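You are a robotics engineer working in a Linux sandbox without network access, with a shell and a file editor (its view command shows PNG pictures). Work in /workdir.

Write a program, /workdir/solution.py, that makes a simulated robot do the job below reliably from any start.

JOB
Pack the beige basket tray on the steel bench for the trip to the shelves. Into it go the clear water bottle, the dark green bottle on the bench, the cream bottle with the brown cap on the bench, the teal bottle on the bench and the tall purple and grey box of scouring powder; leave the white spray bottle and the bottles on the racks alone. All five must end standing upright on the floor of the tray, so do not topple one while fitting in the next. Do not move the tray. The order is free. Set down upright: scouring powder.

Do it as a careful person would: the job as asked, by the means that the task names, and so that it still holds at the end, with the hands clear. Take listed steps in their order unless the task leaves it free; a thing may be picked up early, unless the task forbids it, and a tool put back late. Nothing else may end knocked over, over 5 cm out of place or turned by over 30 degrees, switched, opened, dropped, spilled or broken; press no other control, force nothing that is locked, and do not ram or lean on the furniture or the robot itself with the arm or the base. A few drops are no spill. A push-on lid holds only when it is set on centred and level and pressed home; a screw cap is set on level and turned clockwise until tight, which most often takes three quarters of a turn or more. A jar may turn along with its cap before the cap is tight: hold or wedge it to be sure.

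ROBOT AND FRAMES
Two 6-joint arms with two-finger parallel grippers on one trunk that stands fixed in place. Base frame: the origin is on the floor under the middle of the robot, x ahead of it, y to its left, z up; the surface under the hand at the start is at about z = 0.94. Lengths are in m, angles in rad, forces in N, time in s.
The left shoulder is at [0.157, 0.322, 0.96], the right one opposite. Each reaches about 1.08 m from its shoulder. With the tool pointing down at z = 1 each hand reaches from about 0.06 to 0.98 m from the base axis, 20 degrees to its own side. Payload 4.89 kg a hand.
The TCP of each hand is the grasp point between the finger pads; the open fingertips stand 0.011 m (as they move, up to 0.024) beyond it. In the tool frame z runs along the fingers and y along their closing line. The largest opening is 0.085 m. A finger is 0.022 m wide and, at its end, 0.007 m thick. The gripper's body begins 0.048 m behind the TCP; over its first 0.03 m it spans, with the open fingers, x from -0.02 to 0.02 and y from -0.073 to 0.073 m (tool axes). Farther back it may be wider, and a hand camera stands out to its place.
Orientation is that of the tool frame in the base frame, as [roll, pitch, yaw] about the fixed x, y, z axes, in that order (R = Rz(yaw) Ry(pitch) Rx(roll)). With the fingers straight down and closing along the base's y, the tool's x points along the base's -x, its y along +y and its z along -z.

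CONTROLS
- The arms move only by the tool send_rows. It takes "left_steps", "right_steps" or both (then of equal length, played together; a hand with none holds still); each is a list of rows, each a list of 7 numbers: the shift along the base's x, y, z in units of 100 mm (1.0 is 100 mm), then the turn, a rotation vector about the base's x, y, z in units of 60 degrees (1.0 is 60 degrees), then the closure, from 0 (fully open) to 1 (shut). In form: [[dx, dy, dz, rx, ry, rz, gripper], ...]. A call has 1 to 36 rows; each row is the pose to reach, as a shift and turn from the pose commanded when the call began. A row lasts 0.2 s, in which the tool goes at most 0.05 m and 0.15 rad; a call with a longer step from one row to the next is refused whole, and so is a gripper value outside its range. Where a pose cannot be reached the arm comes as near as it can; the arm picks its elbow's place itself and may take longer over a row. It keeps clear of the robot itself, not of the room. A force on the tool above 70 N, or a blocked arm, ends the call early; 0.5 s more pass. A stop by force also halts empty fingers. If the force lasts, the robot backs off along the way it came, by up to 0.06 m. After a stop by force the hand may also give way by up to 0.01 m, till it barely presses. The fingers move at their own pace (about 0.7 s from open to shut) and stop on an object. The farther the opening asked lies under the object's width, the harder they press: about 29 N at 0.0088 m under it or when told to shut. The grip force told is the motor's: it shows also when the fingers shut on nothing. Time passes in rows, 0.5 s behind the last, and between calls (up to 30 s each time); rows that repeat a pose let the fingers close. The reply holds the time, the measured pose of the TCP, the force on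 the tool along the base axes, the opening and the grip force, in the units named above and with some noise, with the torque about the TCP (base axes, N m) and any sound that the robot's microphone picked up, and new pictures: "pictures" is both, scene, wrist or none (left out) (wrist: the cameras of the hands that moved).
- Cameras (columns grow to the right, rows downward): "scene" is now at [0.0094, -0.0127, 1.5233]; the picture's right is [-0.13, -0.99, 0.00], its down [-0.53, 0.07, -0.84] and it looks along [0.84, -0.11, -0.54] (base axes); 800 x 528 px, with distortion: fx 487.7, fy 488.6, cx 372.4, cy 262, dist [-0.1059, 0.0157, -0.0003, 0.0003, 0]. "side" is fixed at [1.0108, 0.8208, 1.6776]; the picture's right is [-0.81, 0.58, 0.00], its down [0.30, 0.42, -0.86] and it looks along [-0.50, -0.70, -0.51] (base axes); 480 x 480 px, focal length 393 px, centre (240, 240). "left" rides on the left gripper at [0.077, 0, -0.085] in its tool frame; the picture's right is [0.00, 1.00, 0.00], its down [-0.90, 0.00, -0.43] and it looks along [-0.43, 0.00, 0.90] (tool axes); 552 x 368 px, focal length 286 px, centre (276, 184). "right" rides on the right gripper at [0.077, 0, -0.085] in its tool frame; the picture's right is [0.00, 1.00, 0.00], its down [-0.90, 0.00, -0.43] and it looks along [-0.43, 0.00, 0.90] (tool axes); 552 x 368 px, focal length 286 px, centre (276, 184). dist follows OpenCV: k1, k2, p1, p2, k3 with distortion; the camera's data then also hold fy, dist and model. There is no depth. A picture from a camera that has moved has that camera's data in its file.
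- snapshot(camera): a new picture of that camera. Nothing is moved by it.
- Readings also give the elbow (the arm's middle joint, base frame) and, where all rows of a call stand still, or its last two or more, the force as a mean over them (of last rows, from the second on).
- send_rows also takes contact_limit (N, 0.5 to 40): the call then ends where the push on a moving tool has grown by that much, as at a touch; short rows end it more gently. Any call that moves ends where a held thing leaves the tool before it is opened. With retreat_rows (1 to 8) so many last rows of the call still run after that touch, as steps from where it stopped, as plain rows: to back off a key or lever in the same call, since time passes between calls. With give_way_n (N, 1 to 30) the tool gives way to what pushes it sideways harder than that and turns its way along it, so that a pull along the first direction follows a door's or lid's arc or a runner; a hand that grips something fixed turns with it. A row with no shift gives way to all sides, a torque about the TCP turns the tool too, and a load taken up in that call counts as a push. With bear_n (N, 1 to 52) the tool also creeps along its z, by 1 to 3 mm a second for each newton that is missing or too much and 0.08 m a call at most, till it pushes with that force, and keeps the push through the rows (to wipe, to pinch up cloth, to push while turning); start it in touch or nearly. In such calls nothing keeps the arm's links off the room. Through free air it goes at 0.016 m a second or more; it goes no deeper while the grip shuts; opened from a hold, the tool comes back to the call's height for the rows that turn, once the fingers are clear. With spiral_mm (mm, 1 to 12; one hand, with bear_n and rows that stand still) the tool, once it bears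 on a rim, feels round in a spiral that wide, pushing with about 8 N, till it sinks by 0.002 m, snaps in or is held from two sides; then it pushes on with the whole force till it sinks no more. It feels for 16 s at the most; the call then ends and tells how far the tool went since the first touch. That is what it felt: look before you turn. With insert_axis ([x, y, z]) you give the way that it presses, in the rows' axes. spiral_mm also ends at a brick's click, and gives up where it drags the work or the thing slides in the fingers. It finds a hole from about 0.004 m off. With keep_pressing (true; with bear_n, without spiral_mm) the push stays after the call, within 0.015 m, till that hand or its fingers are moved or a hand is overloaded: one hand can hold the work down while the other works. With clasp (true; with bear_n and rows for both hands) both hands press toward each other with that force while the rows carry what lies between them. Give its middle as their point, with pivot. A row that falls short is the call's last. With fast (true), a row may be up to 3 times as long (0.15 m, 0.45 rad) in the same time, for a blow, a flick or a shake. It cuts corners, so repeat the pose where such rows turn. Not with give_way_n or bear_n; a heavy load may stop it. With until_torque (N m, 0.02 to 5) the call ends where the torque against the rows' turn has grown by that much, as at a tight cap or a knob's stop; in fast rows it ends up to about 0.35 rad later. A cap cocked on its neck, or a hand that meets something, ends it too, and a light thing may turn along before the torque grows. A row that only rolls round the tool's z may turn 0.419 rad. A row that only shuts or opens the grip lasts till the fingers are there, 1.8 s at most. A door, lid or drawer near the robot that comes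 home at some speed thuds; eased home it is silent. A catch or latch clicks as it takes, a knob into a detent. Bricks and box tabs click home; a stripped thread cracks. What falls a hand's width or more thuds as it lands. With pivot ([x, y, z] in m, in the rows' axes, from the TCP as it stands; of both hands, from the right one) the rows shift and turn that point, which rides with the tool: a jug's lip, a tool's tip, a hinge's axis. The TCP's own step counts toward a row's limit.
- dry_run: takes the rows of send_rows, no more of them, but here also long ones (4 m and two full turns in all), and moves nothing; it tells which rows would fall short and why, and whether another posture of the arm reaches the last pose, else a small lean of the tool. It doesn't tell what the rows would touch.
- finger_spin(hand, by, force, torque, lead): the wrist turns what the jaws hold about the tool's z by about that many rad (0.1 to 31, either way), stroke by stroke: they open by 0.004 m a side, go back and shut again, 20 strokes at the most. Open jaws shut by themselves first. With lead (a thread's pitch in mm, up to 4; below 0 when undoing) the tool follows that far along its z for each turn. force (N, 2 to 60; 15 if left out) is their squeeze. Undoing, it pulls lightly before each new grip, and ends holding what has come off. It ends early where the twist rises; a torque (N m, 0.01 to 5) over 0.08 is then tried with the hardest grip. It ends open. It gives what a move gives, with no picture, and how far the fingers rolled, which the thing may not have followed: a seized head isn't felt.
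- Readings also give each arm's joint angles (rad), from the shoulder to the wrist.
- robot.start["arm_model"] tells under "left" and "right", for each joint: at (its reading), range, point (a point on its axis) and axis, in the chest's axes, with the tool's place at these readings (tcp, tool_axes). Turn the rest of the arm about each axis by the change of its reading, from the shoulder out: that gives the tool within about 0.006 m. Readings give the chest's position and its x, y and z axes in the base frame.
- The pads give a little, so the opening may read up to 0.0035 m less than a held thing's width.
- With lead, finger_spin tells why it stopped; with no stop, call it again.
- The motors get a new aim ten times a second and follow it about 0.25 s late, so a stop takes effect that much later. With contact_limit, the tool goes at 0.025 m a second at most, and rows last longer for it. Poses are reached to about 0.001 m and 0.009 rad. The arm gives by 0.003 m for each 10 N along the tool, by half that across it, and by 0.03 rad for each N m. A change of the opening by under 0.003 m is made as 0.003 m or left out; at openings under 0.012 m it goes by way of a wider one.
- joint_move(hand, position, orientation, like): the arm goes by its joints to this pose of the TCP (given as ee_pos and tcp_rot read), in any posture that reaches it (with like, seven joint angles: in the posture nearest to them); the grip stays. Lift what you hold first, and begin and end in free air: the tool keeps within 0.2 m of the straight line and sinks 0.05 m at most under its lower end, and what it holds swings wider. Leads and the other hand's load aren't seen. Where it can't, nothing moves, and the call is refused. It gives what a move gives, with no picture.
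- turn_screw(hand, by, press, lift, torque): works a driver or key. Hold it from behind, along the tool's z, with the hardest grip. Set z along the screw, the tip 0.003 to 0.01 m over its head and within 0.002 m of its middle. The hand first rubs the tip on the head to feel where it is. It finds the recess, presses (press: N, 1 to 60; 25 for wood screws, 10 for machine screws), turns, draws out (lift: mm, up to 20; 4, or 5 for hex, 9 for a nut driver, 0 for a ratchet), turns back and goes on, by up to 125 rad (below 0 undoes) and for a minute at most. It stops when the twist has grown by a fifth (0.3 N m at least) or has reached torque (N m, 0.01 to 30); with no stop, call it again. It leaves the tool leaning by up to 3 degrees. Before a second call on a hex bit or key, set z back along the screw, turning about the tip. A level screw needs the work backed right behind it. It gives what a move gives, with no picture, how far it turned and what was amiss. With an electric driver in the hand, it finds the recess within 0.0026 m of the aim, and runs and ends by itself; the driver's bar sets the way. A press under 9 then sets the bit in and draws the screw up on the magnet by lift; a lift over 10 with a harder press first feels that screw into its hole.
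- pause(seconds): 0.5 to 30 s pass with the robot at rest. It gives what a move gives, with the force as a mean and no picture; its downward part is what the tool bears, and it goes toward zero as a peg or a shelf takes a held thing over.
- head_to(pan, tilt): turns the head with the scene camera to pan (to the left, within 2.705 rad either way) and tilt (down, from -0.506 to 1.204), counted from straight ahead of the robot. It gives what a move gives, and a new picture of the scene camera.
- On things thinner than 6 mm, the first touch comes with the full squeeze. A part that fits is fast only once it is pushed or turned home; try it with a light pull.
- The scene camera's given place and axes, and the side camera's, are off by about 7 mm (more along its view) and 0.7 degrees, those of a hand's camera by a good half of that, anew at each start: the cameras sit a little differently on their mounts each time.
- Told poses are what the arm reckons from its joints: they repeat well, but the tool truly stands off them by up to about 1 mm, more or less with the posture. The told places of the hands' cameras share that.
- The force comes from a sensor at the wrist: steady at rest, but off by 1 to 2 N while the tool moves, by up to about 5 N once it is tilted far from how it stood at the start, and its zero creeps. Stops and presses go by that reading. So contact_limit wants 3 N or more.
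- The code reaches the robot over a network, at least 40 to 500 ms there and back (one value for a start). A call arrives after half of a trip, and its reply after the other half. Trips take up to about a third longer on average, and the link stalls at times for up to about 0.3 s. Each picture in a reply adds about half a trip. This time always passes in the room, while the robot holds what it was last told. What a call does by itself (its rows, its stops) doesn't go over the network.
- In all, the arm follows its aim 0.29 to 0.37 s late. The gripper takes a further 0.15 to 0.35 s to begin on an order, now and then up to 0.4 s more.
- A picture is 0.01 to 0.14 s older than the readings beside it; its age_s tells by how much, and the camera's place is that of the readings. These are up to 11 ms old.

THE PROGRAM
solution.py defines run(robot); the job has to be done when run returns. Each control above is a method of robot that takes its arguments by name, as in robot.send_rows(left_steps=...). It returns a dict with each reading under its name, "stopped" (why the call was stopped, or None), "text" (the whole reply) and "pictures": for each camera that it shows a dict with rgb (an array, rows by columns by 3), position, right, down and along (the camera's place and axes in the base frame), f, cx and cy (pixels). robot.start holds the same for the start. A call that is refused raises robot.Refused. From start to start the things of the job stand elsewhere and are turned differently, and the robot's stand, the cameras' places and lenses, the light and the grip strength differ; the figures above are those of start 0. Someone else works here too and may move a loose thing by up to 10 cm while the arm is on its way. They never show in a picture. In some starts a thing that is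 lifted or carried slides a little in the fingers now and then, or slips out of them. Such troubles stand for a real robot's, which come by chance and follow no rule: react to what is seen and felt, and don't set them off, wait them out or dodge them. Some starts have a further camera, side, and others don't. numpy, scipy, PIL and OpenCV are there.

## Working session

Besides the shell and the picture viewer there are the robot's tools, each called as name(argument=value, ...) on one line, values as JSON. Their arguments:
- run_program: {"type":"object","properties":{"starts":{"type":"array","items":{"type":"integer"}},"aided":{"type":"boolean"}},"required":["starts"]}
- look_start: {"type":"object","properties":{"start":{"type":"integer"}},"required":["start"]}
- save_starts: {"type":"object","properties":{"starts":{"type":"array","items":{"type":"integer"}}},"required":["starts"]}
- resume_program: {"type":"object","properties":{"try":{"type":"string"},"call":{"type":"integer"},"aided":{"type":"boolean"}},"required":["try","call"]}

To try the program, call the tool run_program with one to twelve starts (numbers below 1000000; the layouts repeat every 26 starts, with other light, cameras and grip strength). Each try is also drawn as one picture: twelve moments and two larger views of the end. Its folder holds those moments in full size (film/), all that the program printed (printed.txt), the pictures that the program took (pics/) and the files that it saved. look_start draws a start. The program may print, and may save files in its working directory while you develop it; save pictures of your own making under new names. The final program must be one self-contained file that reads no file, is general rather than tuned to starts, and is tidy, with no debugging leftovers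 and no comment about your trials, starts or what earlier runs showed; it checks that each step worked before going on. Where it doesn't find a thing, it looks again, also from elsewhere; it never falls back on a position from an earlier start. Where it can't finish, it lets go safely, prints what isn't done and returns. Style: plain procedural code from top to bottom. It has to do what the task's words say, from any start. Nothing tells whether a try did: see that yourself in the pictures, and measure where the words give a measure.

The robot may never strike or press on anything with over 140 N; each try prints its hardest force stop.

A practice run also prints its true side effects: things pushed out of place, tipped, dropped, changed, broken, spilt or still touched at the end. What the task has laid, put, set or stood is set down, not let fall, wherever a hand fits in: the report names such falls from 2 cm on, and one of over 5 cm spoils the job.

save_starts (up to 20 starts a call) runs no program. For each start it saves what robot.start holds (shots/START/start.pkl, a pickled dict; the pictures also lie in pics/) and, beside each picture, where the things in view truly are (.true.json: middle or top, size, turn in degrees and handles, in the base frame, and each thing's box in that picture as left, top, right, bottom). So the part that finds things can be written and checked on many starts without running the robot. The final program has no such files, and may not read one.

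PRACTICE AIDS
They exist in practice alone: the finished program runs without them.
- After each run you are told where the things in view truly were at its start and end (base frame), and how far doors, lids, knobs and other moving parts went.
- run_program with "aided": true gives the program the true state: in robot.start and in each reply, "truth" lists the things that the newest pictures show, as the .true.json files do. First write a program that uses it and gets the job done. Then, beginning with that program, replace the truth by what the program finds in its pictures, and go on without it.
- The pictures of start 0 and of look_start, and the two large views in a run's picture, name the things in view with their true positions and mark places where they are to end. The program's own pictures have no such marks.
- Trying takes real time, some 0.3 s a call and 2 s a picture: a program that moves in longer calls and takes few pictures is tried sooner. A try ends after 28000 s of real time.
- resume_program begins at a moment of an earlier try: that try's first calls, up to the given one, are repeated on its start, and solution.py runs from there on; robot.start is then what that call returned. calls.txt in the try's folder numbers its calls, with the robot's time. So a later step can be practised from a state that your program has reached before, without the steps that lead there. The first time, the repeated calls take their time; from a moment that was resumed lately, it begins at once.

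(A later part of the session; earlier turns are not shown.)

View /workdir/dev/m.png

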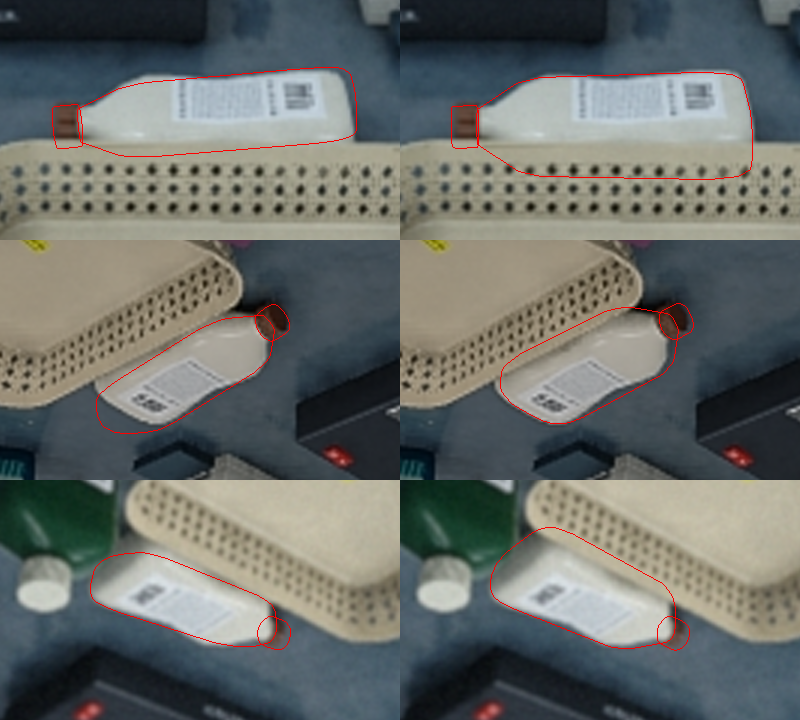

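```bash
cd /workdir && ls && cat build.sh && wc -l src/*.py && cat src/d_plan.py
```

```text
__pycache__
build.sh
dev
final_v30.py
pics
runs
shots
solution.py
src
src_v20
src_v26
src_v28
src_v30
start0
#!/bin/bash
cd /workdir
if [ "$1" = final ]; then cat src/[a-e]_*.py | grep -v '#DBG' > solution.py; else cat src/*.py $1 > solution.py; fi
python3 -m py_compile solution.py && wc -l solution.py
  170 src/a_head.py
   75 src/b_arm.py
  341 src/c_see.py
  468 src/d_plan.py
  308 src/e_run.py
   34 src/z_dbg.py
 1396 total


# ---------------------------------------------------------------- planning

RELEASE = {name: OPEN if name == 'box' else 0.06 for name in THINGS}
WIDTH = {name: 0.075 if name == 'box' else 0.032 for name in THINGS}
# How far a thing can slide down in the fingers and still be held; it is carried that much above the tray or the others.
SLIDE = {name: 0.042 if name == 'box' else 0.025 for name in THINGS}
OVER_TRAY, OVER_THINGS, CLEAR_HEIGHT = 0.08, 0.24, 1.22
CAP_AHEAD = 0.0095
SWING_LEAN = 0.85
LEFT_OUT = 200
DRAG_OPENING = 0.03
# path holds the thing's poses and hands the hand's; a dragged thing is drawn along under the fingertips, not gripped.
Move = namedtuple('Move', 'cost name hand path hands dragged', defaults=(None, None, None, None, False))


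def park_pose(hand):
    return np.array([0.4, -0.5 * SIDE[hand], 1.42, 0.7 * SIDE[hand], 0.3])


def obstacles(cell, without=None):
    walls = np.abs(FINE['tray'].normals[:, 2]) < 0.6
    return cKDTree(np.vstack([np.zeros(3)] + [thing_points(name, pose)[walls if name == 'tray' else ...]
                                              for name, pose in cell.poses.items() if name != without]))


def gaps(tree, centres, radii=0.0):
    """The least distance from each set of balls to the obstacles, as far as it matters."""
    radii = np.broadcast_to(radii, centres.shape[:-1])
    near = centres[..., 2] - radii < tree.maxes[2] + 0.05
    result = np.full(radii.shape, 0.05)
    result[near] = tree.query(centres[near], distance_upper_bound=0.05 + radii.max())[0] - radii[near]
    return np.minimum(result.min(-1), 0.05)


def risk(gap):
    return np.where(gap > 0.003, 30 * np.exp(-np.maximum(gap, 0) / 0.006), np.inf)


def hand_cost(hand, tree, paths, opening):
    """The cost of each sequence of hand poses: infinite where it is out of reach or touches something."""
    cost = np.full(len(paths), np.inf)
    joints = arm_posture(hand, paths)[0]
    good = ((joints > JOINT_LOW) & (joints < JOINT_HIGH)).all((1, 2))
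    good &= (np.abs(paths[..., 3] - outward(hand, paths)) < 3).all(1)
    if good.any():
        centres, radii = robot_balls(hand, paths[good], opening)
        above_bench = (centres[..., 2] - radii).min((1, 2)) - BENCH
        strain = 4 * np.maximum(0.6 - joints[good, :, 2], 0) + (joints[good, :, 4] - np.pi / 2) ** 2
        cost[good] = risk(gaps(tree, centres, radii).min(1)) + risk(above_bench + 0.008) / 4 + strain.max(1)
    return cost


def between(waypoints, count):
    """Poses along straight legs through the waypoints (second last axis), count to a leg."""
    legs = np.linspace(waypoints[..., :-1, :], waypoints[..., 1:, :], count + 1, axis=-2)[..., 1:, :]
    return np.concatenate([waypoints[..., :1, :], legs.reshape(*legs.shape[:-3], -1, legs.shape[-1])], -2)


def grip_poses(name, pose, azimuths, tilts):
    """Hand poses that take a bottle by its cap or the box by its top, as deep as the fingers' links allow."""
    (middle,), (turn,) = thing_frames(name, pose)
    grips = np.stack(np.broadcast_arrays(0.0, 0.0, 0.0, azimuths, tilts), -1)
    along = tool_axes(grips)[..., 2]
    if name == 'box':
        slant = np.arccos(np.clip(-along @ turn[:, 2], 0.2, 1))
        back = 0.012 * np.sin(slant)
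        height = 0.2 - (0.033 + back - 0.0375 * np.sin(slant)) / np.cos(slant)
    else:
        back = np.full(along.shape[:-1], CAP_AHEAD)
        height = np.full(along.shape[:-1], 0.207 if name == 'water' else 0.216)
    grips[..., :3] = middle + (height - MIDDLE)[..., None] * turn[:, 2] - back[..., None] * along
    return grips


def hover_poses(grips):
    """Where the hand stands just before it closes in on these grips, and just after it has left them."""
    poses = grips.copy()
    poses[..., :3] += 0.035 * UP - 0.07 * tool_axes(grips)[..., 2]
    return poses


def carrying(name, start, grip, poses):
    """The hand poses that bring a thing, taken at start with this grip, to these poses."""
    (middle,), (turn,) = thing_frames(name, start)
    middles, turns = thing_frames(name, poses)
    flat = poses.reshape(-1, 6)
    tilts = grip[4] + np.cos(grip[3] - start[4]) * (start[3] - flat[:, 3])
    places = middles + turns @ ((grip[:3] - middle) @ turn)
    return np.c_[places, grip[3] + flat[:, 2] - start[2], tilts].reshape(*poses.shape[:-1], 5)


def grip_opening(name, pose):
    """How wide the fingers close in on a thing; there is less room round a fallen one."""
    return 0.05 if pose[3] > 0 and name != 'box' else OPEN


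def grip_choices(name, pose, hand):
    """The azimuths and tilts at which a hand might take a thing, and how awkward each is."""
    ahead = outward(hand, pose)
    if pose[3] > 0:
        lengthwise = ahead + wrap(pose[4] - ahead + np.array([0, np.pi]))
        azimuths, tilts = combinations(lengthwise, np.arange(-1.2, 1.3, 0.12)).T
        slants = np.abs(tilts + np.cos(azimuths - pose[4]) * pose[3])
        cost = np.where(slants < {'box': 1.15, 'water': 2.3}.get(name, 2.1), 0.5 * slants ** 2, np.inf)
    elif name == 'box':
        square_on = ahead + wrap(pose[2] - ahead + np.arange(4) * np.pi / 2)
        azimuths, tilts = combinations(square_on, np.arange(0, 1.15, 0.1)).T
        cost = 4 * tilts
    else:
        azimuths, tilts = combinations(ahead + np.arange(-5, 6) * 0.25, np.arange(0, 1.35, 0.1)).T
        cost = 2 * (tilts - 0.3) ** 2
    return azimuths, tilts, cost + 0.3 * (azimuths - ahead) ** 2


def grip_options(cell, name, tree, like=None):
    """The usable grips of a thing as (cost, hand, hand pose), the best first; like keeps them near a move's grip."""
    pose, options = cell.poses[name], []
    for hand in [like.hand] if like else SIDE:
        azimuths, tilts, cost = grip_choices(name, pose, hand)
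        grips = grip_poses(name, pose, azimuths, tilts)
        if like:
            change = np.abs(grips[:, 3:] - like.hands[0, 3:]).max(1)
            cost += np.where(change < 0.3, 30 * change, np.inf)
        for failed in cell.failures:
            if (failed.name, failed.hand) == (name, hand):
                cost += np.where(np.abs(grips[:, 3:] - failed.hands[0, 3:]).max(1) < 0.3, 4, 1)
        cost += hand_cost(hand, tree, between(np.stack([hover_poses(grips), grips], 1), 4), grip_opening(name, pose))
        if pose[3] == 0:
            lifts = between(np.stack([grips, grips + (0, 0, OVER_TRAY + SLIDE[name], 0, 0)], 1), 3)
            cost += hand_cost(hand, tree, lifts, WIDTH[name]) / 4
        options += [(c, hand, grip) for c, grip in zip(cost, grips) if np.isfinite(c)]
    return sorted(options, key=lambda option: option[0])


def is_packed(cell, name):
    pose = cell.poses.get(name)
    if pose is None or pose[3] > 0 or pose[5] > FLOOR_RISE:
        return False
    return tray_margin(cell.poses['tray'], thing_points(name, pose, COARSE)) > -0.012


def footprint(name):
    """Four discs (centres, radius) that cover a thing seen from above."""
    if name == 'box':
        return combinations((-0.021, 0.021), (-0.021, 0.021)), 0.022
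    length, width = np.max(OUTLINES[name][1], axis=0)[1:] / 1000
    return np.linspace((width - length, 0), (length - width, 0), 4), width + 0.001


def tray_layouts(cell, scatter=0.0):
    """Arrangements of all that stands and isn't placed yet, as (cost, {name: pose}), the best first.

    Each thing gets room all round, a free way in, and a spot in reach of an arm that can fetch it.
    Room is kept for the fallen things too."""
    tray = cell.poses['tray']
    names = [name for name in THINGS if name in cell.poses]
    free = np.array([name not in cell.placed for name in names])
    now = np.array([cell.poses[name][:3] for name in names])
    centres, radii = map(np.array, zip(*map(footprint, names)))
    periods = np.array([np.pi / 2 if name == 'box' else np.pi for name in names])
    others = ~np.eye(len(names), dtype=bool)[:, None, :, None]
    least_distance = radii[:, None, None, None] + radii[:, None]
    too_far = np.maximum(np.linalg.norm(now[:, None, :2] - BASES, axis=-1) - 0.97, 0)
    too_far -= too_far.min(1, keepdims=True)

    def cost(values):
        spots = now.copy()
        spots[free] = values.reshape(-1, 3) * (0.02, 0.02, 0.5)
        cos, sin = np.cos(spots[:, 2:]), np.sin(spots[:, 2:])
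        discs = spots[:, None, :2] + centres * cos[..., None] + centres[..., ::-1] * (-1, 1) * sin[..., None]
        way = now[:, :2] - spots[:, :2]
        length = np.linalg.norm(way, axis=1)
        total = 2 * length.sum() + 0.2 * (np.sin((spots[:, 2] - now[:, 2]) * np.pi / periods) ** 2).sum()
        for back, weight in ((0, 3), (0.04, 1), (0.08, 1), (0.12, 1)):
            coming = discs + (way * (back / (length + 1e-6))[:, None])[:, None]
            gap = np.linalg.norm(coming[:, :, None, None] - discs, axis=-1) - least_distance
            total += weight * (np.logaddexp(0, (0.016 - gap) / 0.007) * others)[free].sum() / 2
        reach = (np.linalg.norm(spots[:, None, :2] - BASES, axis=-1) + 20 * too_far).min(1)
        total += np.logaddexp(0, (reach[free] - 0.94) / 0.012).sum()
        margin = tray_margin(tray, discs[:, :, None]) - radii[:, None]
        return total + 3 * np.logaddexp(0, (0.004 - margin[free]) / 0.003).sum()

    layouts = []
    bearings = np.arctan2(*(now[free, :2] - tray[:2]).T[::-1])
    for spread in scatter + np.linspace(0, 1.5, 10):
        angles = bearings + spread * RANDOM.standard_normal(len(bearings))
        first = np.c_[tray[0] + 0.08 * np.cos(angles), tray[1] + 0.08 * np.sin(angles), angles]
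        result = minimize(cost, (first / (0.02, 0.02, 0.5)).ravel(), method='L-BFGS-B', options={'maxiter': 40})
        spots = zip(np.array(names)[free], result.x.reshape(-1, 3) * (0.02, 0.02, 0.5))
        layouts.append((result.fun, {name: spot for name, spot in spots if cell.poses[name][3] == 0}))
    return sorted(layouts, key=lambda layout: layout[0])


def spot_poses(cell, name, tree, spot):
    """The thing's poses at a spot in the tray or on the bench, turned every way that keeps its outline, and costs."""
    pose, tray = cell.poses[name], cell.poses['tray']
    period = {'box': np.pi / 2, 'water': 0.4}.get(name, np.pi)
    yaws = pose[2] + wrap(spot[2] - pose[2], period) + period * np.arange(-3, 4)
    in_tray = tray_margin(tray, spot[None]) > 0
    spots = np.array([(spot[0], spot[1], yaw, 0, pose[4], FLOOR_RISE * in_tray) for yaw in yaws])
    points = thing_points(name, spots, COARSE)
    return spots, risk(gaps(tree, points)) + (risk(tray_margin(tray, points) + 0.012) if in_tray else 0)


def ending_cost(name, hand, tree, grips):
    """The cost of letting go of a thing at each of these hand poses and drawing back."""
    return hand_cost(hand, tree, between(np.stack([grips, hover_poses(grips)], 1), 3), RELEASE[name])


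def route_cost(name, hand, tree, paths, hands):
    """The cost of moving the held thing along each of these paths."""
    cost = hand_cost(hand, tree, hands, WIDTH[name])
    good = np.isfinite(cost)
    if good.any():
        cost[good] += risk(gaps(tree, thing_points(name, paths[good], COARSE)[..., ::3, :]).min(1) - 0.003)
    return cost + 2 * np.linalg.norm(np.diff(paths[..., :2], axis=1), axis=-1).sum(1)


def lifted(name, hand, tree, start, grip):
    """The thing's pose after the lift; it is drawn in from the bench's front edge as far as there is room."""
    pose = np.r_[start[:5], OVER_TRAY + SLIDE[name]]
    inward = min(EDGE + 0.16 - start[0], 0.13)
    if inward < 0.02 or start[5] > FLOOR_RISE:
        return pose
    shares, sways = combinations(np.linspace(0, 1, 5), np.linspace(-0.6, 0.6, 5)).T
    ends = pose + inward * shares[:, None] * np.c_[np.ones_like(sways), sways, np.zeros((len(sways), 4))]
    paths = between(np.stack([np.broadcast_to(start, ends.shape), ends], 1), 10)[:, 2:]
    hands = carrying(name, start, grip, paths)
    paths[..., 5] = np.maximum(paths[..., 5] - SLIDE[name], 0)
    return ends[np.argmin(route_cost(name, hand, tree, paths, hands) - 20 * inward * shares)]


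def plan_carry(name, hand, tree, start, grip, spots, spot_costs):
    """The best way to a spot as (cost, the thing's poses, the hand's): up, across or round the others, and down."""
    costs = spot_costs + ending_cost(name, hand, tree, carrying(name, start, grip, spots))
    costs += 0.3 * (spots[:, 2] - start[2]) ** 2
    raised, steps = lifted(name, hand, tree, start, grip), np.arange(-3, 4) * 0.05
    detours = np.vstack([combinations(steps, steps, raised[5]),
                         combinations(steps[1::2], steps[1::2], OVER_THINGS + SLIDE[name])])
    best = (np.inf, None, None)
    for k in np.argsort(costs)[:2]:
        if costs[k] + 1 >= best[0]:
            break
        routes = np.tile([start, raised, (raised + spots[k]) / 2, spots[k], spots[k]], (len(detours), 1, 1))
        routes[:, 2, :2] += detours[:, :2]
        routes[:, 1:4, 5] = detours[:, 2:]
        nearest, farthest = min(raised[0], spots[k, 0], EDGE) - 0.001, max(raised[0], spots[k, 0], 0.9)
        routes = routes[(routes[:, 2, 0] >= nearest) & (routes[:, 2, 0] <= farthest)]
        hands = carrying(name, start, grip, routes)
        cost = costs[k] + 5 * (routes[:, 1, 5] > raised[5]) + 5 * np.maximum(EDGE + 0.16 - routes[:, 2, 0], 0)
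        cost += route_cost(name, hand, tree, between(routes[:, 1:4], 9), between(hands[:, 1:4], 9))
        if cost.min() < best[0]:
            best = (cost.min(), routes[cost.argmin()], hands[cost.argmin()])
    return best


def swung(hands, swings):
    """The hand poses after they have tilted that much further about the cap that they hold."""
    poses = hands + swings[..., None] * (0, 0, 0, 0, 1)
    poses[..., :3] += CAP_AHEAD * (tool_axes(hands) - tool_axes(poses))[..., 2]
    return poses


def plan_raise(name, hand, tree, start, grip, tray):
    """The best way to stand a fallen thing up on its foot, as (cost, the thing's poses, the hand's).

    While a bottle leans far, its weight swings it between the pads, so the hand need not turn all the way with it."""
    ahead = np.array([np.cos(start[4]), np.sin(start[4])])
    along, aside, turn = combinations(np.arange(-0.15, 0.26, 0.04), np.arange(-2, 3) * 0.06, np.arange(-3, 4) * 0.45).T
    ends = np.c_[start[:2] + along[:, None] * ahead + aside[:, None] * (-ahead[1], ahead[0]),
                 start[2] + turn, 0 * turn, start[4] + turn, 0 * turn]
    points = thing_points(name, ends, COARSE)
    in_tray = tray_margin(tray, points) > 0
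    ends[in_tray, 5] = FLOOR_RISE
    costs = risk(gaps(tree, points[:, ::2])) + 12 * np.hypot(along + MIDDLE * np.sin(start[3]), aside) + turn ** 2
    costs += 200 * np.maximum(EDGE + 0.04 - ends[:, 0], 0) * ~in_tray + 100 * np.maximum(ends[:, 0] - 0.98, 0)
    can_swing = name != 'box' and start[3] > 1.05
    choice, swings = combinations(np.arange(len(ends)), np.arange(5) * 0.45 if can_swing else 0).T
    choice, swings = choice.astype(int), -np.cos(grip[3] - start[4]) * swings
    last_hands = swung(carrying(name, start, grip, ends)[choice], swings)
    costs = costs[choice] + np.abs(swings) + ending_cost(name, hand, tree, last_hands)
    order = np.argsort(costs)[:60]
    shares = np.linspace(0, 1, 13)[:, None] ** (2, 2, 3, 1, 3, 1)
    paths = start + (ends[choice[order], None] - start) * shares
    swung_shares = np.minimum((start[3] - paths[..., 3]) / max(start[3] - SWING_LEAN, 0.01), 1)
    paths = np.concatenate([paths[:, :1], paths[:, 1:] + (0, 0, 0, 0, 0, 0.002), paths[:, -1:]], 1)
    hands = swung(carrying(name, start, grip, paths), swings[order, None] * swung_shares[:, np.r_[:13, 12]])
    costs = costs[order] + route_cost(name, hand, tree, paths[:, 4:], hands[:, 4:])
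    costs += hand_cost(hand, tree, hands[:, :4], WIDTH[name])
    return costs.min(), paths[costs.argmin()], hands[costs.argmin()]


def plan_transit(hand, tree, start, goal):
    """Waypoints that bring the empty hand over the things from one pose to another, or None."""
    changes = combinations((0, 0.1, -0.1), (0, 0.08, 0.16, -0.08), (0, 0.35, -0.35), (0, 0.7, 1.4))
    routes = np.tile([start, start, (start + goal) / 2, goal, goal], (len(changes), 1, 1))
    rises = np.maximum(CLEAR_HEIGHT - routes[:, 1:4, 2:3], 0)
    routes[:, 1:4, 2:3] += rises
    routes[:, 1:4, :2] += (ARM_BASE[:2] * (1, SIDE[hand]) - routes[:, 1:4, :2]) * rises * changes[:, 3, None, None]
    routes[:, 2, [0, 2, 4]] += changes[:, :3]
    costs = hand_cost(hand, tree, between(routes, 8)[:, 4:], OPEN) + np.abs(changes) @ (5, 5, 1, 1)
    return routes[costs.argmin(), 1:] if np.isfinite(costs.min()) else None


def is_in_reach(hand, tree, grip):
    """Whether the parked hand has a way to where it closes in on this grip."""
    return plan_transit(hand, tree, park_pose(hand), hover_poses(grip)) is not None


def plan_move(cell, name, spot=None, like=None, held=None):
    """The best way to handle a thing next: into the tray if it stands, onto its foot if it doesn't.

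    held is the hand and its pose if the thing is gripped already."""
    tree, start = obstacles(cell, name), cell.poses[name]
    options = [(0, *held)] if held else grip_options(cell, name, tree, like)
    spots = spot_poses(cell, name, tree, spot) if start[3] == 0 else None
    best, tried = Move(np.inf), []
    for cost, hand, grip in options:
        if cost + 1.5 >= best.cost or len(tried) >= (8 if np.isfinite(best.cost) else 25):
            break
        if not like and any(h == hand and np.abs(g[3:] - grip[3:]).max() < (0.26 if spots else 0.13) for h, g in tried):
            continue
        tried.append((hand, grip))
        if spots:
            more, path, hands = plan_carry(name, hand, tree, start, grip, *spots)
        else:
            more, path, hands = plan_raise(name, hand, tree, start, grip, cell.poses['tray'])
        if cost + more >= best.cost:
            continue
        if like or held or is_in_reach(hand, tree, grip):
            best = Move(cost + more, name, hand, path, hands)
    return best


def middle_grips(name, pose, hand):
    """For either way round: hand poses that grip a lying thing by its middle, and how awkward each is."""
    (middle,), (turn,) = thing_frames(name, pose)
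    for azimuth in outward(hand, pose) + wrap(pose[4] + np.array([0, np.pi]) - outward(hand, pose)):
        along, azimuths, tilts = combinations((-0.035, -0.01, 0.015), azimuth, np.arange(-3, 4) * 0.2).T
        grips = np.c_[middle + along[:, None] * turn[:, 2] + 0.018 * UP, azimuths, tilts]
        yield grips, tilts ** 2 + 40 * np.abs(along + 0.01)


def top_presses(name, pose, hand):
    """For a few azimuths: hand poses whose fingertips bear on a lying thing, and how awkward each is."""
    (middle,), (turn,) = thing_frames(name, pose)
    top = thing_points(name, pose)[:, 2].max()
    for azimuth in outward(hand, pose) + np.array([0, -0.5, 0.5]):
        along, azimuths, tilts = combinations((-0.07, -0.045, -0.02, 0.01), azimuth, np.arange(9) * 0.1).T
        presses = np.c_[middle[:2] + along[:, None] * turn[:2, 2], top + 0 * tilts, azimuths, tilts]
        presses[:, :3] -= tool_axes(presses) @ (0.011, 0, fingertip(DRAG_OPENING))
        yield presses, 2 * tilts + 40 * np.abs(along + 0.02)


def shift_paths(name, tree, start, spins, rises):
    """Ways to another place for a lying thing, and their costs.

    Its top should end where a hand gets at it, and it is kept from the back and the sides, where other things are."""
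    x, y, spin, rise = combinations(np.arange(-4, 2) * 0.07, np.arange(-3, 4) * 0.07, spins, rises).T
    paths = np.tile(start, (len(x), 4, 1))
    paths[:, 2:] += np.c_[x, y, spin, 0 * x, spin, 0 * x][:, None]
    paths[:, 1:3, 5] += rise[:, None]
    wrists = paths[:, 3, :2] + 0.25 * np.c_[np.cos(paths[:, 3, 4]), np.sin(paths[:, 3, 4])]
    reach = np.linalg.norm(wrists[:, None] - BASES, axis=-1).min(1)
    costs = 10 * np.hypot(x, 2 * y) + 0.3 * np.abs(spin) + 20 * rise + 12 * np.abs(reach - 0.55)
    costs += risk(gaps(tree, thing_points(name, paths[:, 3], COARSE)))
    usable = np.isfinite(costs) & (paths[:, 3, 0] > EDGE + 0.04) & (paths[:, 3, 0] < 0.94)
    usable &= (paths[:, 3, 1] > min(start[1], -0.3) - 0.001) & (paths[:, 3, 1] < max(start[1], 0.5) + 0.001)
    return paths[usable], costs[usable]


def plan_shift(cell, name, dragged):
    """A move that lays a lying thing where it can be stood up, or None; only a gripped one is lifted and turned."""
    tree, start = obstacles(cell, name), cell.poses[name]
    if dragged:
        holds, opening, spacing = top_presses, DRAG_OPENING, 0.05
        paths, costs = shift_paths(name, tree, start, 0, 0)
    else:
        holds, opening, spacing = middle_grips, OPEN, 0.1
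        paths, costs = shift_paths(name, tree, start, np.arange(-5, 6) * 0.5, (0.015, 0.09))
    options, tried = [], []
    for hand in SIDE:
        for poses, cost in holds(name, start, hand):
            cost += hand_cost(hand, tree, between(np.stack([hover_poses(poses), poses], 1), 4), opening)
            hold = poses[cost.argmin()]
            if len(paths) and np.isfinite(cost.min()) and is_in_reach(hand, tree, hold):
                hands = carrying(name, start, hold, paths)
                if dragged:  # the fingertips bear just behind the crest, so that they hook it
                    ways = paths[:, 3:, :2] - start[:2]
                    hands[..., :2] -= 0.012 * ways / np.maximum(np.linalg.norm(ways, axis=2, keepdims=True), 0.01)
                total = cost.min() + costs + ending_cost(name, hand, tree, hands[:, 3])
                total += route_cost(name, hand, tree, between(paths[:, 1:3], 10)[:, 1:], between(hands[:, 1:3], 10))
                options += [Move(total[k], name, hand, paths[k], hands[k], dragged)
                            for k in np.flatnonzero(np.isfinite(total))]
    for move in sorted(options, key=lambda move: move.cost):
        if len(tried) < 20 and all((np.abs(move.path[3] - end)[:3] > (spacing, spacing, 0.6)).any() for end in tried):
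            tried.append(move.path[3])
            if plan_move(SimpleNamespace(poses={**cell.poses, name: move.path[3]}, failures=[]), name).cost < 20:
                return move
    return None


def replan(cell, move):
    """The same move again, from where the thing is now seen to be."""
    if move.path[-1, 3] == 0:
        return plan_move(cell, move.name, move.path[-1], like=move)
    path = move.path + (cell.poses[move.name] - move.path[0]) * [[1], [1], [0], [0]]
    return move._replace(path=path, hands=carrying(move.name, move.path[0], move.hands[0], path))


def plan_order(cell, layout, limit):
    """The moves that bring things to their spots, the easy ones first, and their cost; it gives up at the limit."""
    ahead = SimpleNamespace(poses=dict(cell.poses), failures=cell.failures)
    moves, left, total = [], list(layout), 0
    while left and total < limit:
        choices = []
        for name in left:
            choices.append(plan_move(ahead, name, layout[name]))
            if choices[-1].cost < 8:
                break
        move = min(choices, key=lambda choice: choice.cost)
        if not np.isfinite(move.cost):
            break
        moves.append(move)
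        left.remove(move.name)
        ahead.poses[move.name] = move.path[-1]
        total += move.cost
    return moves, total + LEFT_OUT * len(left)


def plan_packing(cell):
    """The moves that pack the standing things, in the best order and arrangement that is found.

    While a thing is left out or its move is tight, arrangements less like how the things stand now are tried too."""
    best_cost, best_moves, tried = np.inf, [], []
    for scatter in (0, 1.5, 3):
        for cost, layout in tray_layouts(cell, scatter):
            places = np.array([spot[:2] for spot in layout.values()])
            if cost + 3 * len(layout) < best_cost and all(np.abs(places - other).max() > 0.02 for other in tried):
                tried.append(places)
                moves, more = plan_order(cell, layout, best_cost - cost)
                if cost + more < best_cost:
                    best_cost, best_moves = cost + more, moves
        if sum(move.cost < 10 for move in best_moves) == len(layout):
            break
    return best_moves


def plan_nearer(cell, name):
    """A move that sets a thing from the edge of the arms' reach on a free spot of the bench nearer by, or None."""
    start = cell.poses[name]
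    yaws = start[2] + np.arange(-2, 2) * 0.75
    spots = combinations(np.arange(EDGE + 0.12, 0.9, 0.04), np.arange(-0.48, 0.5, 0.04), yaws, 0, 0, 0)
    reach = np.linalg.norm(spots[:, None, :2] - BASES, axis=-1).max(1)
    is_nearer = reach < np.linalg.norm(start[:2] - BASES, axis=1).max() - 0.05
    costs = reach + 0.5 * np.linalg.norm(spots[:, :2] - start[:2], axis=1)
    costs += risk(gaps(obstacles(cell, name), thing_points(name, spots, COARSE)[:, ::3]) - 0.015)
    costs[~is_nearer | (tray_margin(cell.poses['tray'], spots[:, None]) > 0)] = np.inf
    for _ in range(12):
        if np.isfinite(costs.min()):
            spot = spots[costs.argmin()]
            move = plan_move(cell, name, spot)
            if move.cost < 30:
                return move
            costs[np.linalg.norm((spots - spot) * (1, 1, 0.1, 0, 0, 0), axis=1) < 0.1] = np.inf
    return None
```

```bash
cd /workdir && cat src/e_run.py
```

```text
# ---------------------------------------------------------------- moving

def send(cell, hand, poses, **options):
    """Plays these hand poses as rows; without poses the hand stands still while the fingers move."""
    turn = Rotation.from_euler('xyz', cell.reply[hand + '_tcp_rot'])
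    rows = np.zeros((4, 6)) if poses is None else np.c_[
        (poses[:, :3] - cell.reply[hand + '_ee_pos']) / 0.1,
        (Rotation.from_matrix(tool_axes(poses)) * turn.inv()).as_rotvec() / (np.pi / 3)]
    rows = [row + [cell.closure[hand]] for row in rows.tolist()]
    try:
        cell.reply = cell.robot.send_rows(**{hand + '_steps': rows}, **options)
    except cell.robot.Refused as refusal:
        cell.reply = {**cell.reply, 'stopped': f'refused: {refusal}'}
    trace(cell, hand, poses)  #DBG


def go(cell, hand, waypoints, speed=0.2, **options):
    """Moves a hand through waypoints, easing in and out; tells whether it got there."""
    route = np.vstack([measured_pose(cell.reply, hand), waypoints])
    steps = np.diff(route, axis=0)
    times = np.maximum(np.linalg.norm(steps[:, :3], axis=1) / speed,
                       np.linalg.norm(steps[:, 3:], axis=1) / min(0.6, 4 * speed))
    times = np.r_[0, np.cumsum(times + 1e-6)]
    count = int(times[-1] / 0.2) + 3
    pace = np.cumsum(np.minimum(np.minimum(np.arange(count), np.arange(count)[::-1]) + 1, 3))
    poses = np.stack([np.interp(pace / pace[-1] * times[-1], times, column) for column in route.T], 1)
    for part in np.array_split(poses, -(-count // 36)):
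        send(cell, hand, part, **options)
        if cell.reply['stopped'] or np.linalg.norm(cell.reply[hand + '_ee_pos'] - part[-1, :3]) > 0.012:
            return False
    return True


def set_fingers(cell, hand, opening):
    """Opens the fingers that far, or shuts them with 0; returns the opening that they come to."""
    cell.closure[hand] = 1 - opening / OPEN
    send(cell, hand, None)
    if opening and cell.reply[hand + '_width'] < opening - 0.004:
        send(cell, hand, None)
    return cell.reply[hand + '_width']


def holds(cell, hand, name):
    return abs(cell.reply[hand + '_width'] - WIDTH[name]) < 0.005


def travel(cell, hand, goal):
    """Brings the empty hand over the things to a pose; tells whether it got there."""
    here = measured_pose(cell.reply, hand)
    if np.abs(here - goal).max() < 0.02:
        return True
    route = plan_transit(hand, obstacles(cell), here, goal)
    return route is not None and go(cell, hand, route)


def park(cell, hand):
    """Brings the empty hand back to its place beside the work, with its fingers open."""
    cell.closure[hand] = 0.0
    if not travel(cell, hand, park_pose(hand)):
        here = measured_pose(cell.reply, hand)
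        go(cell, hand, [np.r_[here[:2], max(here[2], CLEAR_HEIGHT), here[3:]]], 0.08)
        go(cell, hand, [np.r_[(3 * here[:2] + park_pose(hand)[:2]) / 4, 1.36, here[3:]]], 0.12)
        go(cell, hand, [park_pose(hand)], 0.12)


def pictures(cell, cameras):
    """A reply that holds new pictures of these cameras."""
    replies = [cell.robot.snapshot(camera=camera) for camera in cameras]
    record(cell, replies)  #DBG
    return {**cell.reply, 'pictures': {camera: reply['pictures'][camera] for camera, reply in zip(cameras, replies)}}


def look(cell, *cameras):
    return make_views(cell, pictures(cell, cameras))


# ---------------------------------------------------------------- the job

HEAD_TILT = 0.68
LOOKOUTS = (('left', 0.5, 0.1), ('right', 0.5, -0.1), ('left', 0.6, 0.45), ('right', 0.6, -0.45))


def first_survey(cell):
    """Parks the arms, finds the things and sets the cameras right."""
    for hand in SIDE:
        here = measured_pose(cell.reply, hand)
        go(cell, hand, [np.r_[here[:2], 1.34, here[3:]], park_pose(hand)])
    cell.robot.head_to(pan=0, tilt=HEAD_TILT)
    parked = pictures(cell, ('scene', *SIDE))
    cell.bench = {camera: bench_colour(raw_view(picture)) for camera, picture in parked['pictures'].items()}
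    cell.errors = {'scene': np.zeros(6), **{hand: mount_error(hand, (cell.robot.start, parked)) for hand in SIDE}}
    views = make_views(cell, parked)
    for name in ('tray', *THINGS):
        seen = sights(cell, name, views, slack=3)
        for pose in search(cell, name, views, False):
            if name not in cell.poses and is_shown(name, pose, seen):
                cell.poses[name] = pose
    if cell.poses:
        calibrate(cell, views + make_views(cell, cell.robot.start))
    for name, pose in cell.poses.items():
        cell.poses[name] = fit(name, pose, sights(cell, name, views), (0.003, 0.2))
    cell.first = SimpleNamespace(poses=dict(cell.poses), views=views)
    log('errors', {c: np.round(e * 1000, 1).tolist() for c, e in cell.errors.items()})  #DBG
    return views


def survey(cell, views):
    """Checks all things in the views from the parked hands, and looks from further places for any that are lost."""
    update(cell, views)
    for name in cell.lost:
        cell.last_seen[name] = cell.poses.pop(name)
    cell.lost.clear()
    further = []
    for hand, x, y in ((None, 0, 0), *LOOKOUTS):
        missing = [name for name in ('tray', *THINGS) if name not in cell.poses]
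        if hand and missing:
            cell.robot.head_to(pan=y, tilt=HEAD_TILT)
            further = look(cell, 'scene')
            cell.robot.head_to(pan=0, tilt=HEAD_TILT)
            travel(cell, hand, np.array([x, y, 1.36, 0, 0.1]))
            further += look(cell, hand)
            park(cell, hand)
        for name in missing:
            pose, _ = locate(cell, name, views + further, cell.last_seen.get(name) if abs(y) < 0.3 else None)
            if pose is not None:
                log('   FOUND', name, np.round(pose, 3))  #DBG
                cell.poses[name] = pose
                check(cell)  #DBG


def next_move(cell):
    """The next move, or None; fallen things are seen to first, as they may lie in the way of the others."""
    fallen = [name for name in THINGS if name in cell.poses and cell.poses[name][3] > 0]
    for move in sorted((plan_move(cell, name) for name in fallen), key=lambda move: move.cost):
        if np.isfinite(move.cost):
            return move
    for name, dragged in (('box', False), ('box', True), ('cream', True), ('teal', True), ('green', True)):
        is_flat = name in fallen and abs(cell.poses[name][3] - np.pi / 2) < 0.15
        move = plan_shift(cell, name, dragged) if is_flat and cell.dragged.count(name) < 3 else None
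        if move:
            return move
    standing = {name for name in THINGS if name in cell.poses and name not in fallen}
    packed = {name for name in standing if is_packed(cell, name)}
    for placed in (cell.placed & packed, packed):
        cell.placed = placed
        moves = plan_packing(cell) if standing - placed else []
        for name in sorted(standing - packed - {move.name for move in moves}):
            move = plan_nearer(cell, name)
            if move:
                return move
        if moves:
            return moves[0]
    return None


def take(cell, move):
    """Looks at the thing from close by and grips it; returns the move as corrected, or None if that failed."""
    name, hand = move.name, move.hand
    if not travel(cell, hand, hover_poses(move.hands[0])):
        return None
    for _ in range(3):
        changed = update(cell, look(cell, hand, 'scene'), name)
        if changed or cell.lost and all(failed.name != name for failed in cell.failures):
            return None
        before, move = move.hands[0], replan(cell, move)
        if not np.isfinite(move.cost) or not go(cell, hand, [hover_poses(move.hands[0])], 0.1):
            return None
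        if (np.abs(move.hands[0] - before) < (0.005, 0.005, 0.005, 0.12, 0.13)).all():
            break
    opening = grip_opening(name, move.path[0])
    if opening < OPEN:
        set_fingers(cell, hand, opening)
    if go(cell, hand, move.hands[:1], 0.025, contact_limit=6):
        quality = likeness(name, move.path[0], sights(cell, name, look(cell, hand), slack=3))[1]
        log('  at grip [ 0', quality, ']')  #DBG
        if quality > -0.15:
            set_fingers(cell, hand, 0)
            if holds(cell, hand, name):
                return move
    let_go(cell, hand, opening)
    return None


def let_go(cell, hand, opening):
    """Opens the fingers and draws the hand back the way that it closes in."""
    set_fingers(cell, hand, opening)
    go(cell, hand, [hover_poses(measured_pose(cell.reply, hand))], 0.06)


def carry(cell, move, hands, speed):
    """Moves the hand through these poses, noting its trail; tells whether it got there and still holds the thing."""
    route = between(np.vstack([measured_pose(cell.reply, move.hand), hands]), 5)
    arrived = go(cell, move.hand, hands, speed)
    cell.trail.extend(route[:np.linalg.norm(route - measured_pose(cell.reply, move.hand), axis=1).argmin() + 1])
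    return arrived and holds(cell, move.hand, move.name)


def lower(cell, move, goal):
    """Lowers the held thing till it is borne; tells whether that happened with the hand at about this pose."""
    last = np.inf
    for _ in range(4):
        arrived = go(cell, move.hand, [goal - (0, 0, 0.01, 0, 0)], 0.025, contact_limit=4)
        above = cell.reply[move.hand + '_ee_pos'][2] - goal[2]
        if not holds(cell, move.hand, move.name):
            return False
        if arrived or above < 0.006 or last - above < 0.003:
            return above < SLIDE[move.name] + 0.008
        last = above
    return False


def unchanged(cell, move, pose):
    """Looks round with the thing held at this pose; tells whether all else is still as it was."""
    cell.poses[move.name] = pose
    return not update(cell, look(cell, move.hand, 'scene'))


def bring(cell, move):
    """Takes the gripped thing along its way and sets it down; returns its pose then, or None if that failed."""
    name, hand = move.name, move.hand
    if move.path[0, 3] > 0:
        done = carry(cell, move, move.hands[1:-1], 0.06) and lower(cell, move, move.hands[-1])
        return move.path[-1] if done else None
    for _ in range(4):
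        if not carry(cell, move, [move.hands[0] + (0, 0, 0.012, 0, 0), move.hands[1]], 0.05):
            return None
        if unchanged(cell, move, move.path[1]):
            if not carry(cell, move, move.hands[2:4], 0.1):
                return None
            if unchanged(cell, move, move.path[3]):
                if lower(cell, move, move.hands[4]):
                    cell.placed.add(name)
                    return move.path[4]
                if not carry(cell, move, move.hands[3:4], 0.05):
                    return None
                update(cell, look(cell, hand, 'scene'), 'tray')
        held = (hand, carrying(name, move.path[0], move.hands[0], cell.poses[name]))
        choices = [plan_move(cell, name, layout[name], held=held) for _, layout in tray_layouts(cell)[:4]]
        move = min(choices, key=lambda choice: choice.cost)
        if not np.isfinite(move.cost):
            return None
    return None


def handle(cell, planned):
    """Does one move from the grip to the release, and leaves the hand empty whatever happens."""
    name, hand = planned.name, planned.hand
    move = take(cell, planned)
    if move is None:
        cell.failures.append(planned)
        return
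    cell.held, cell.trail = name, []
    cell.placed.discard(name)
    cell.poses[name] = bring(cell, move)
    cell.held = None
    log('  handled', name, cell.poses[name] is not None)  #DBG
    if cell.poses[name] is None:
        del cell.poses[name]
        if set_fingers(cell, hand, 0) > 0.01:
            cell.failures.append(planned)
            way_back = [pose for pose in cell.trail[::-1] if pose[2] > move.hands[0, 2] + 0.02]
            if not way_back or carry(cell, move, way_back, 0.08) or holds(cell, hand, name):
                here = measured_pose(cell.reply, hand)
                lower(cell, move, np.r_[here[:2], move.hands[0, 2], here[3:]])
        else:
            print(f'The {THINGS[name]} slipped out of the fingers.')
        cell.last_seen[name] = measured_pose(cell.reply, hand)
    if cell.reply[hand + '_width'] > 0.01:
        let_go(cell, hand, RELEASE[name])


def drag(cell, move):
    """Bears on a lying thing with the fingertips and draws it over the bench; it has to be found anew afterwards."""
    hand, press = move.hand, move.hands[0]
    cell.dragged.append(move.name)
    cell.closure[hand] = 1 - DRAG_OPENING / OPEN
    if not travel(cell, hand, hover_poses(press)):
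        return
    way_down = [press + (0, 0, 0.015, 0, 0), np.r_[press[:2], BENCH + 0.06, press[3:]]]
    if not go(cell, hand, way_down, 0.025, contact_limit=6):
        bearing = measured_pose(cell.reply, hand) - (0, 0, 0.006, 0, 0)
        if bearing[2] < press[2] + 0.006:
            go(cell, hand, [bearing, bearing + move.hands[-1] - press], 0.06)
    go(cell, hand, [hover_poses(measured_pose(cell.reply, hand))], 0.06)
    cell.last_seen[move.name] = cell.poses.pop(move.name)


def run(robot):
    cell = SimpleNamespace(robot=robot, reply=robot.start, closure={hand: 0.0 for hand in SIDE}, poses={}, held=None,
                           trail=[], placed=set(), lost=set(), last_seen={}, failures=[], dragged=[])
    survey(cell, first_survey(cell))
    for _ in range(25):
        move = next_move(cell) if 'tray' in cell.poses else None
        if move is None:
            break
        log(f'MOVE {move.name} {move.hand} c{move.cost:.1f}', np.round(move.hands[0], 3), np.round(move.path[-1], 3), np.round(move.hands[-1, 4], 2))  #DBG
        if move.path[0, 3] > 0:
            print(f'The {THINGS[move.name]} has fallen over and has to be stood up.')
        if move.dragged:
            drag(cell, move)
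        else:
            handle(cell, move)
        park(cell, move.hand)
        survey(cell, look(cell, 'scene', *SIDE))
    left = [THINGS[name] for name in THINGS if 'tray' not in cell.poses or not is_packed(cell, name)]
    print('Not standing in the tray: ' + ', '.join(left) if left else 'All five things stand upright in the tray.')
```

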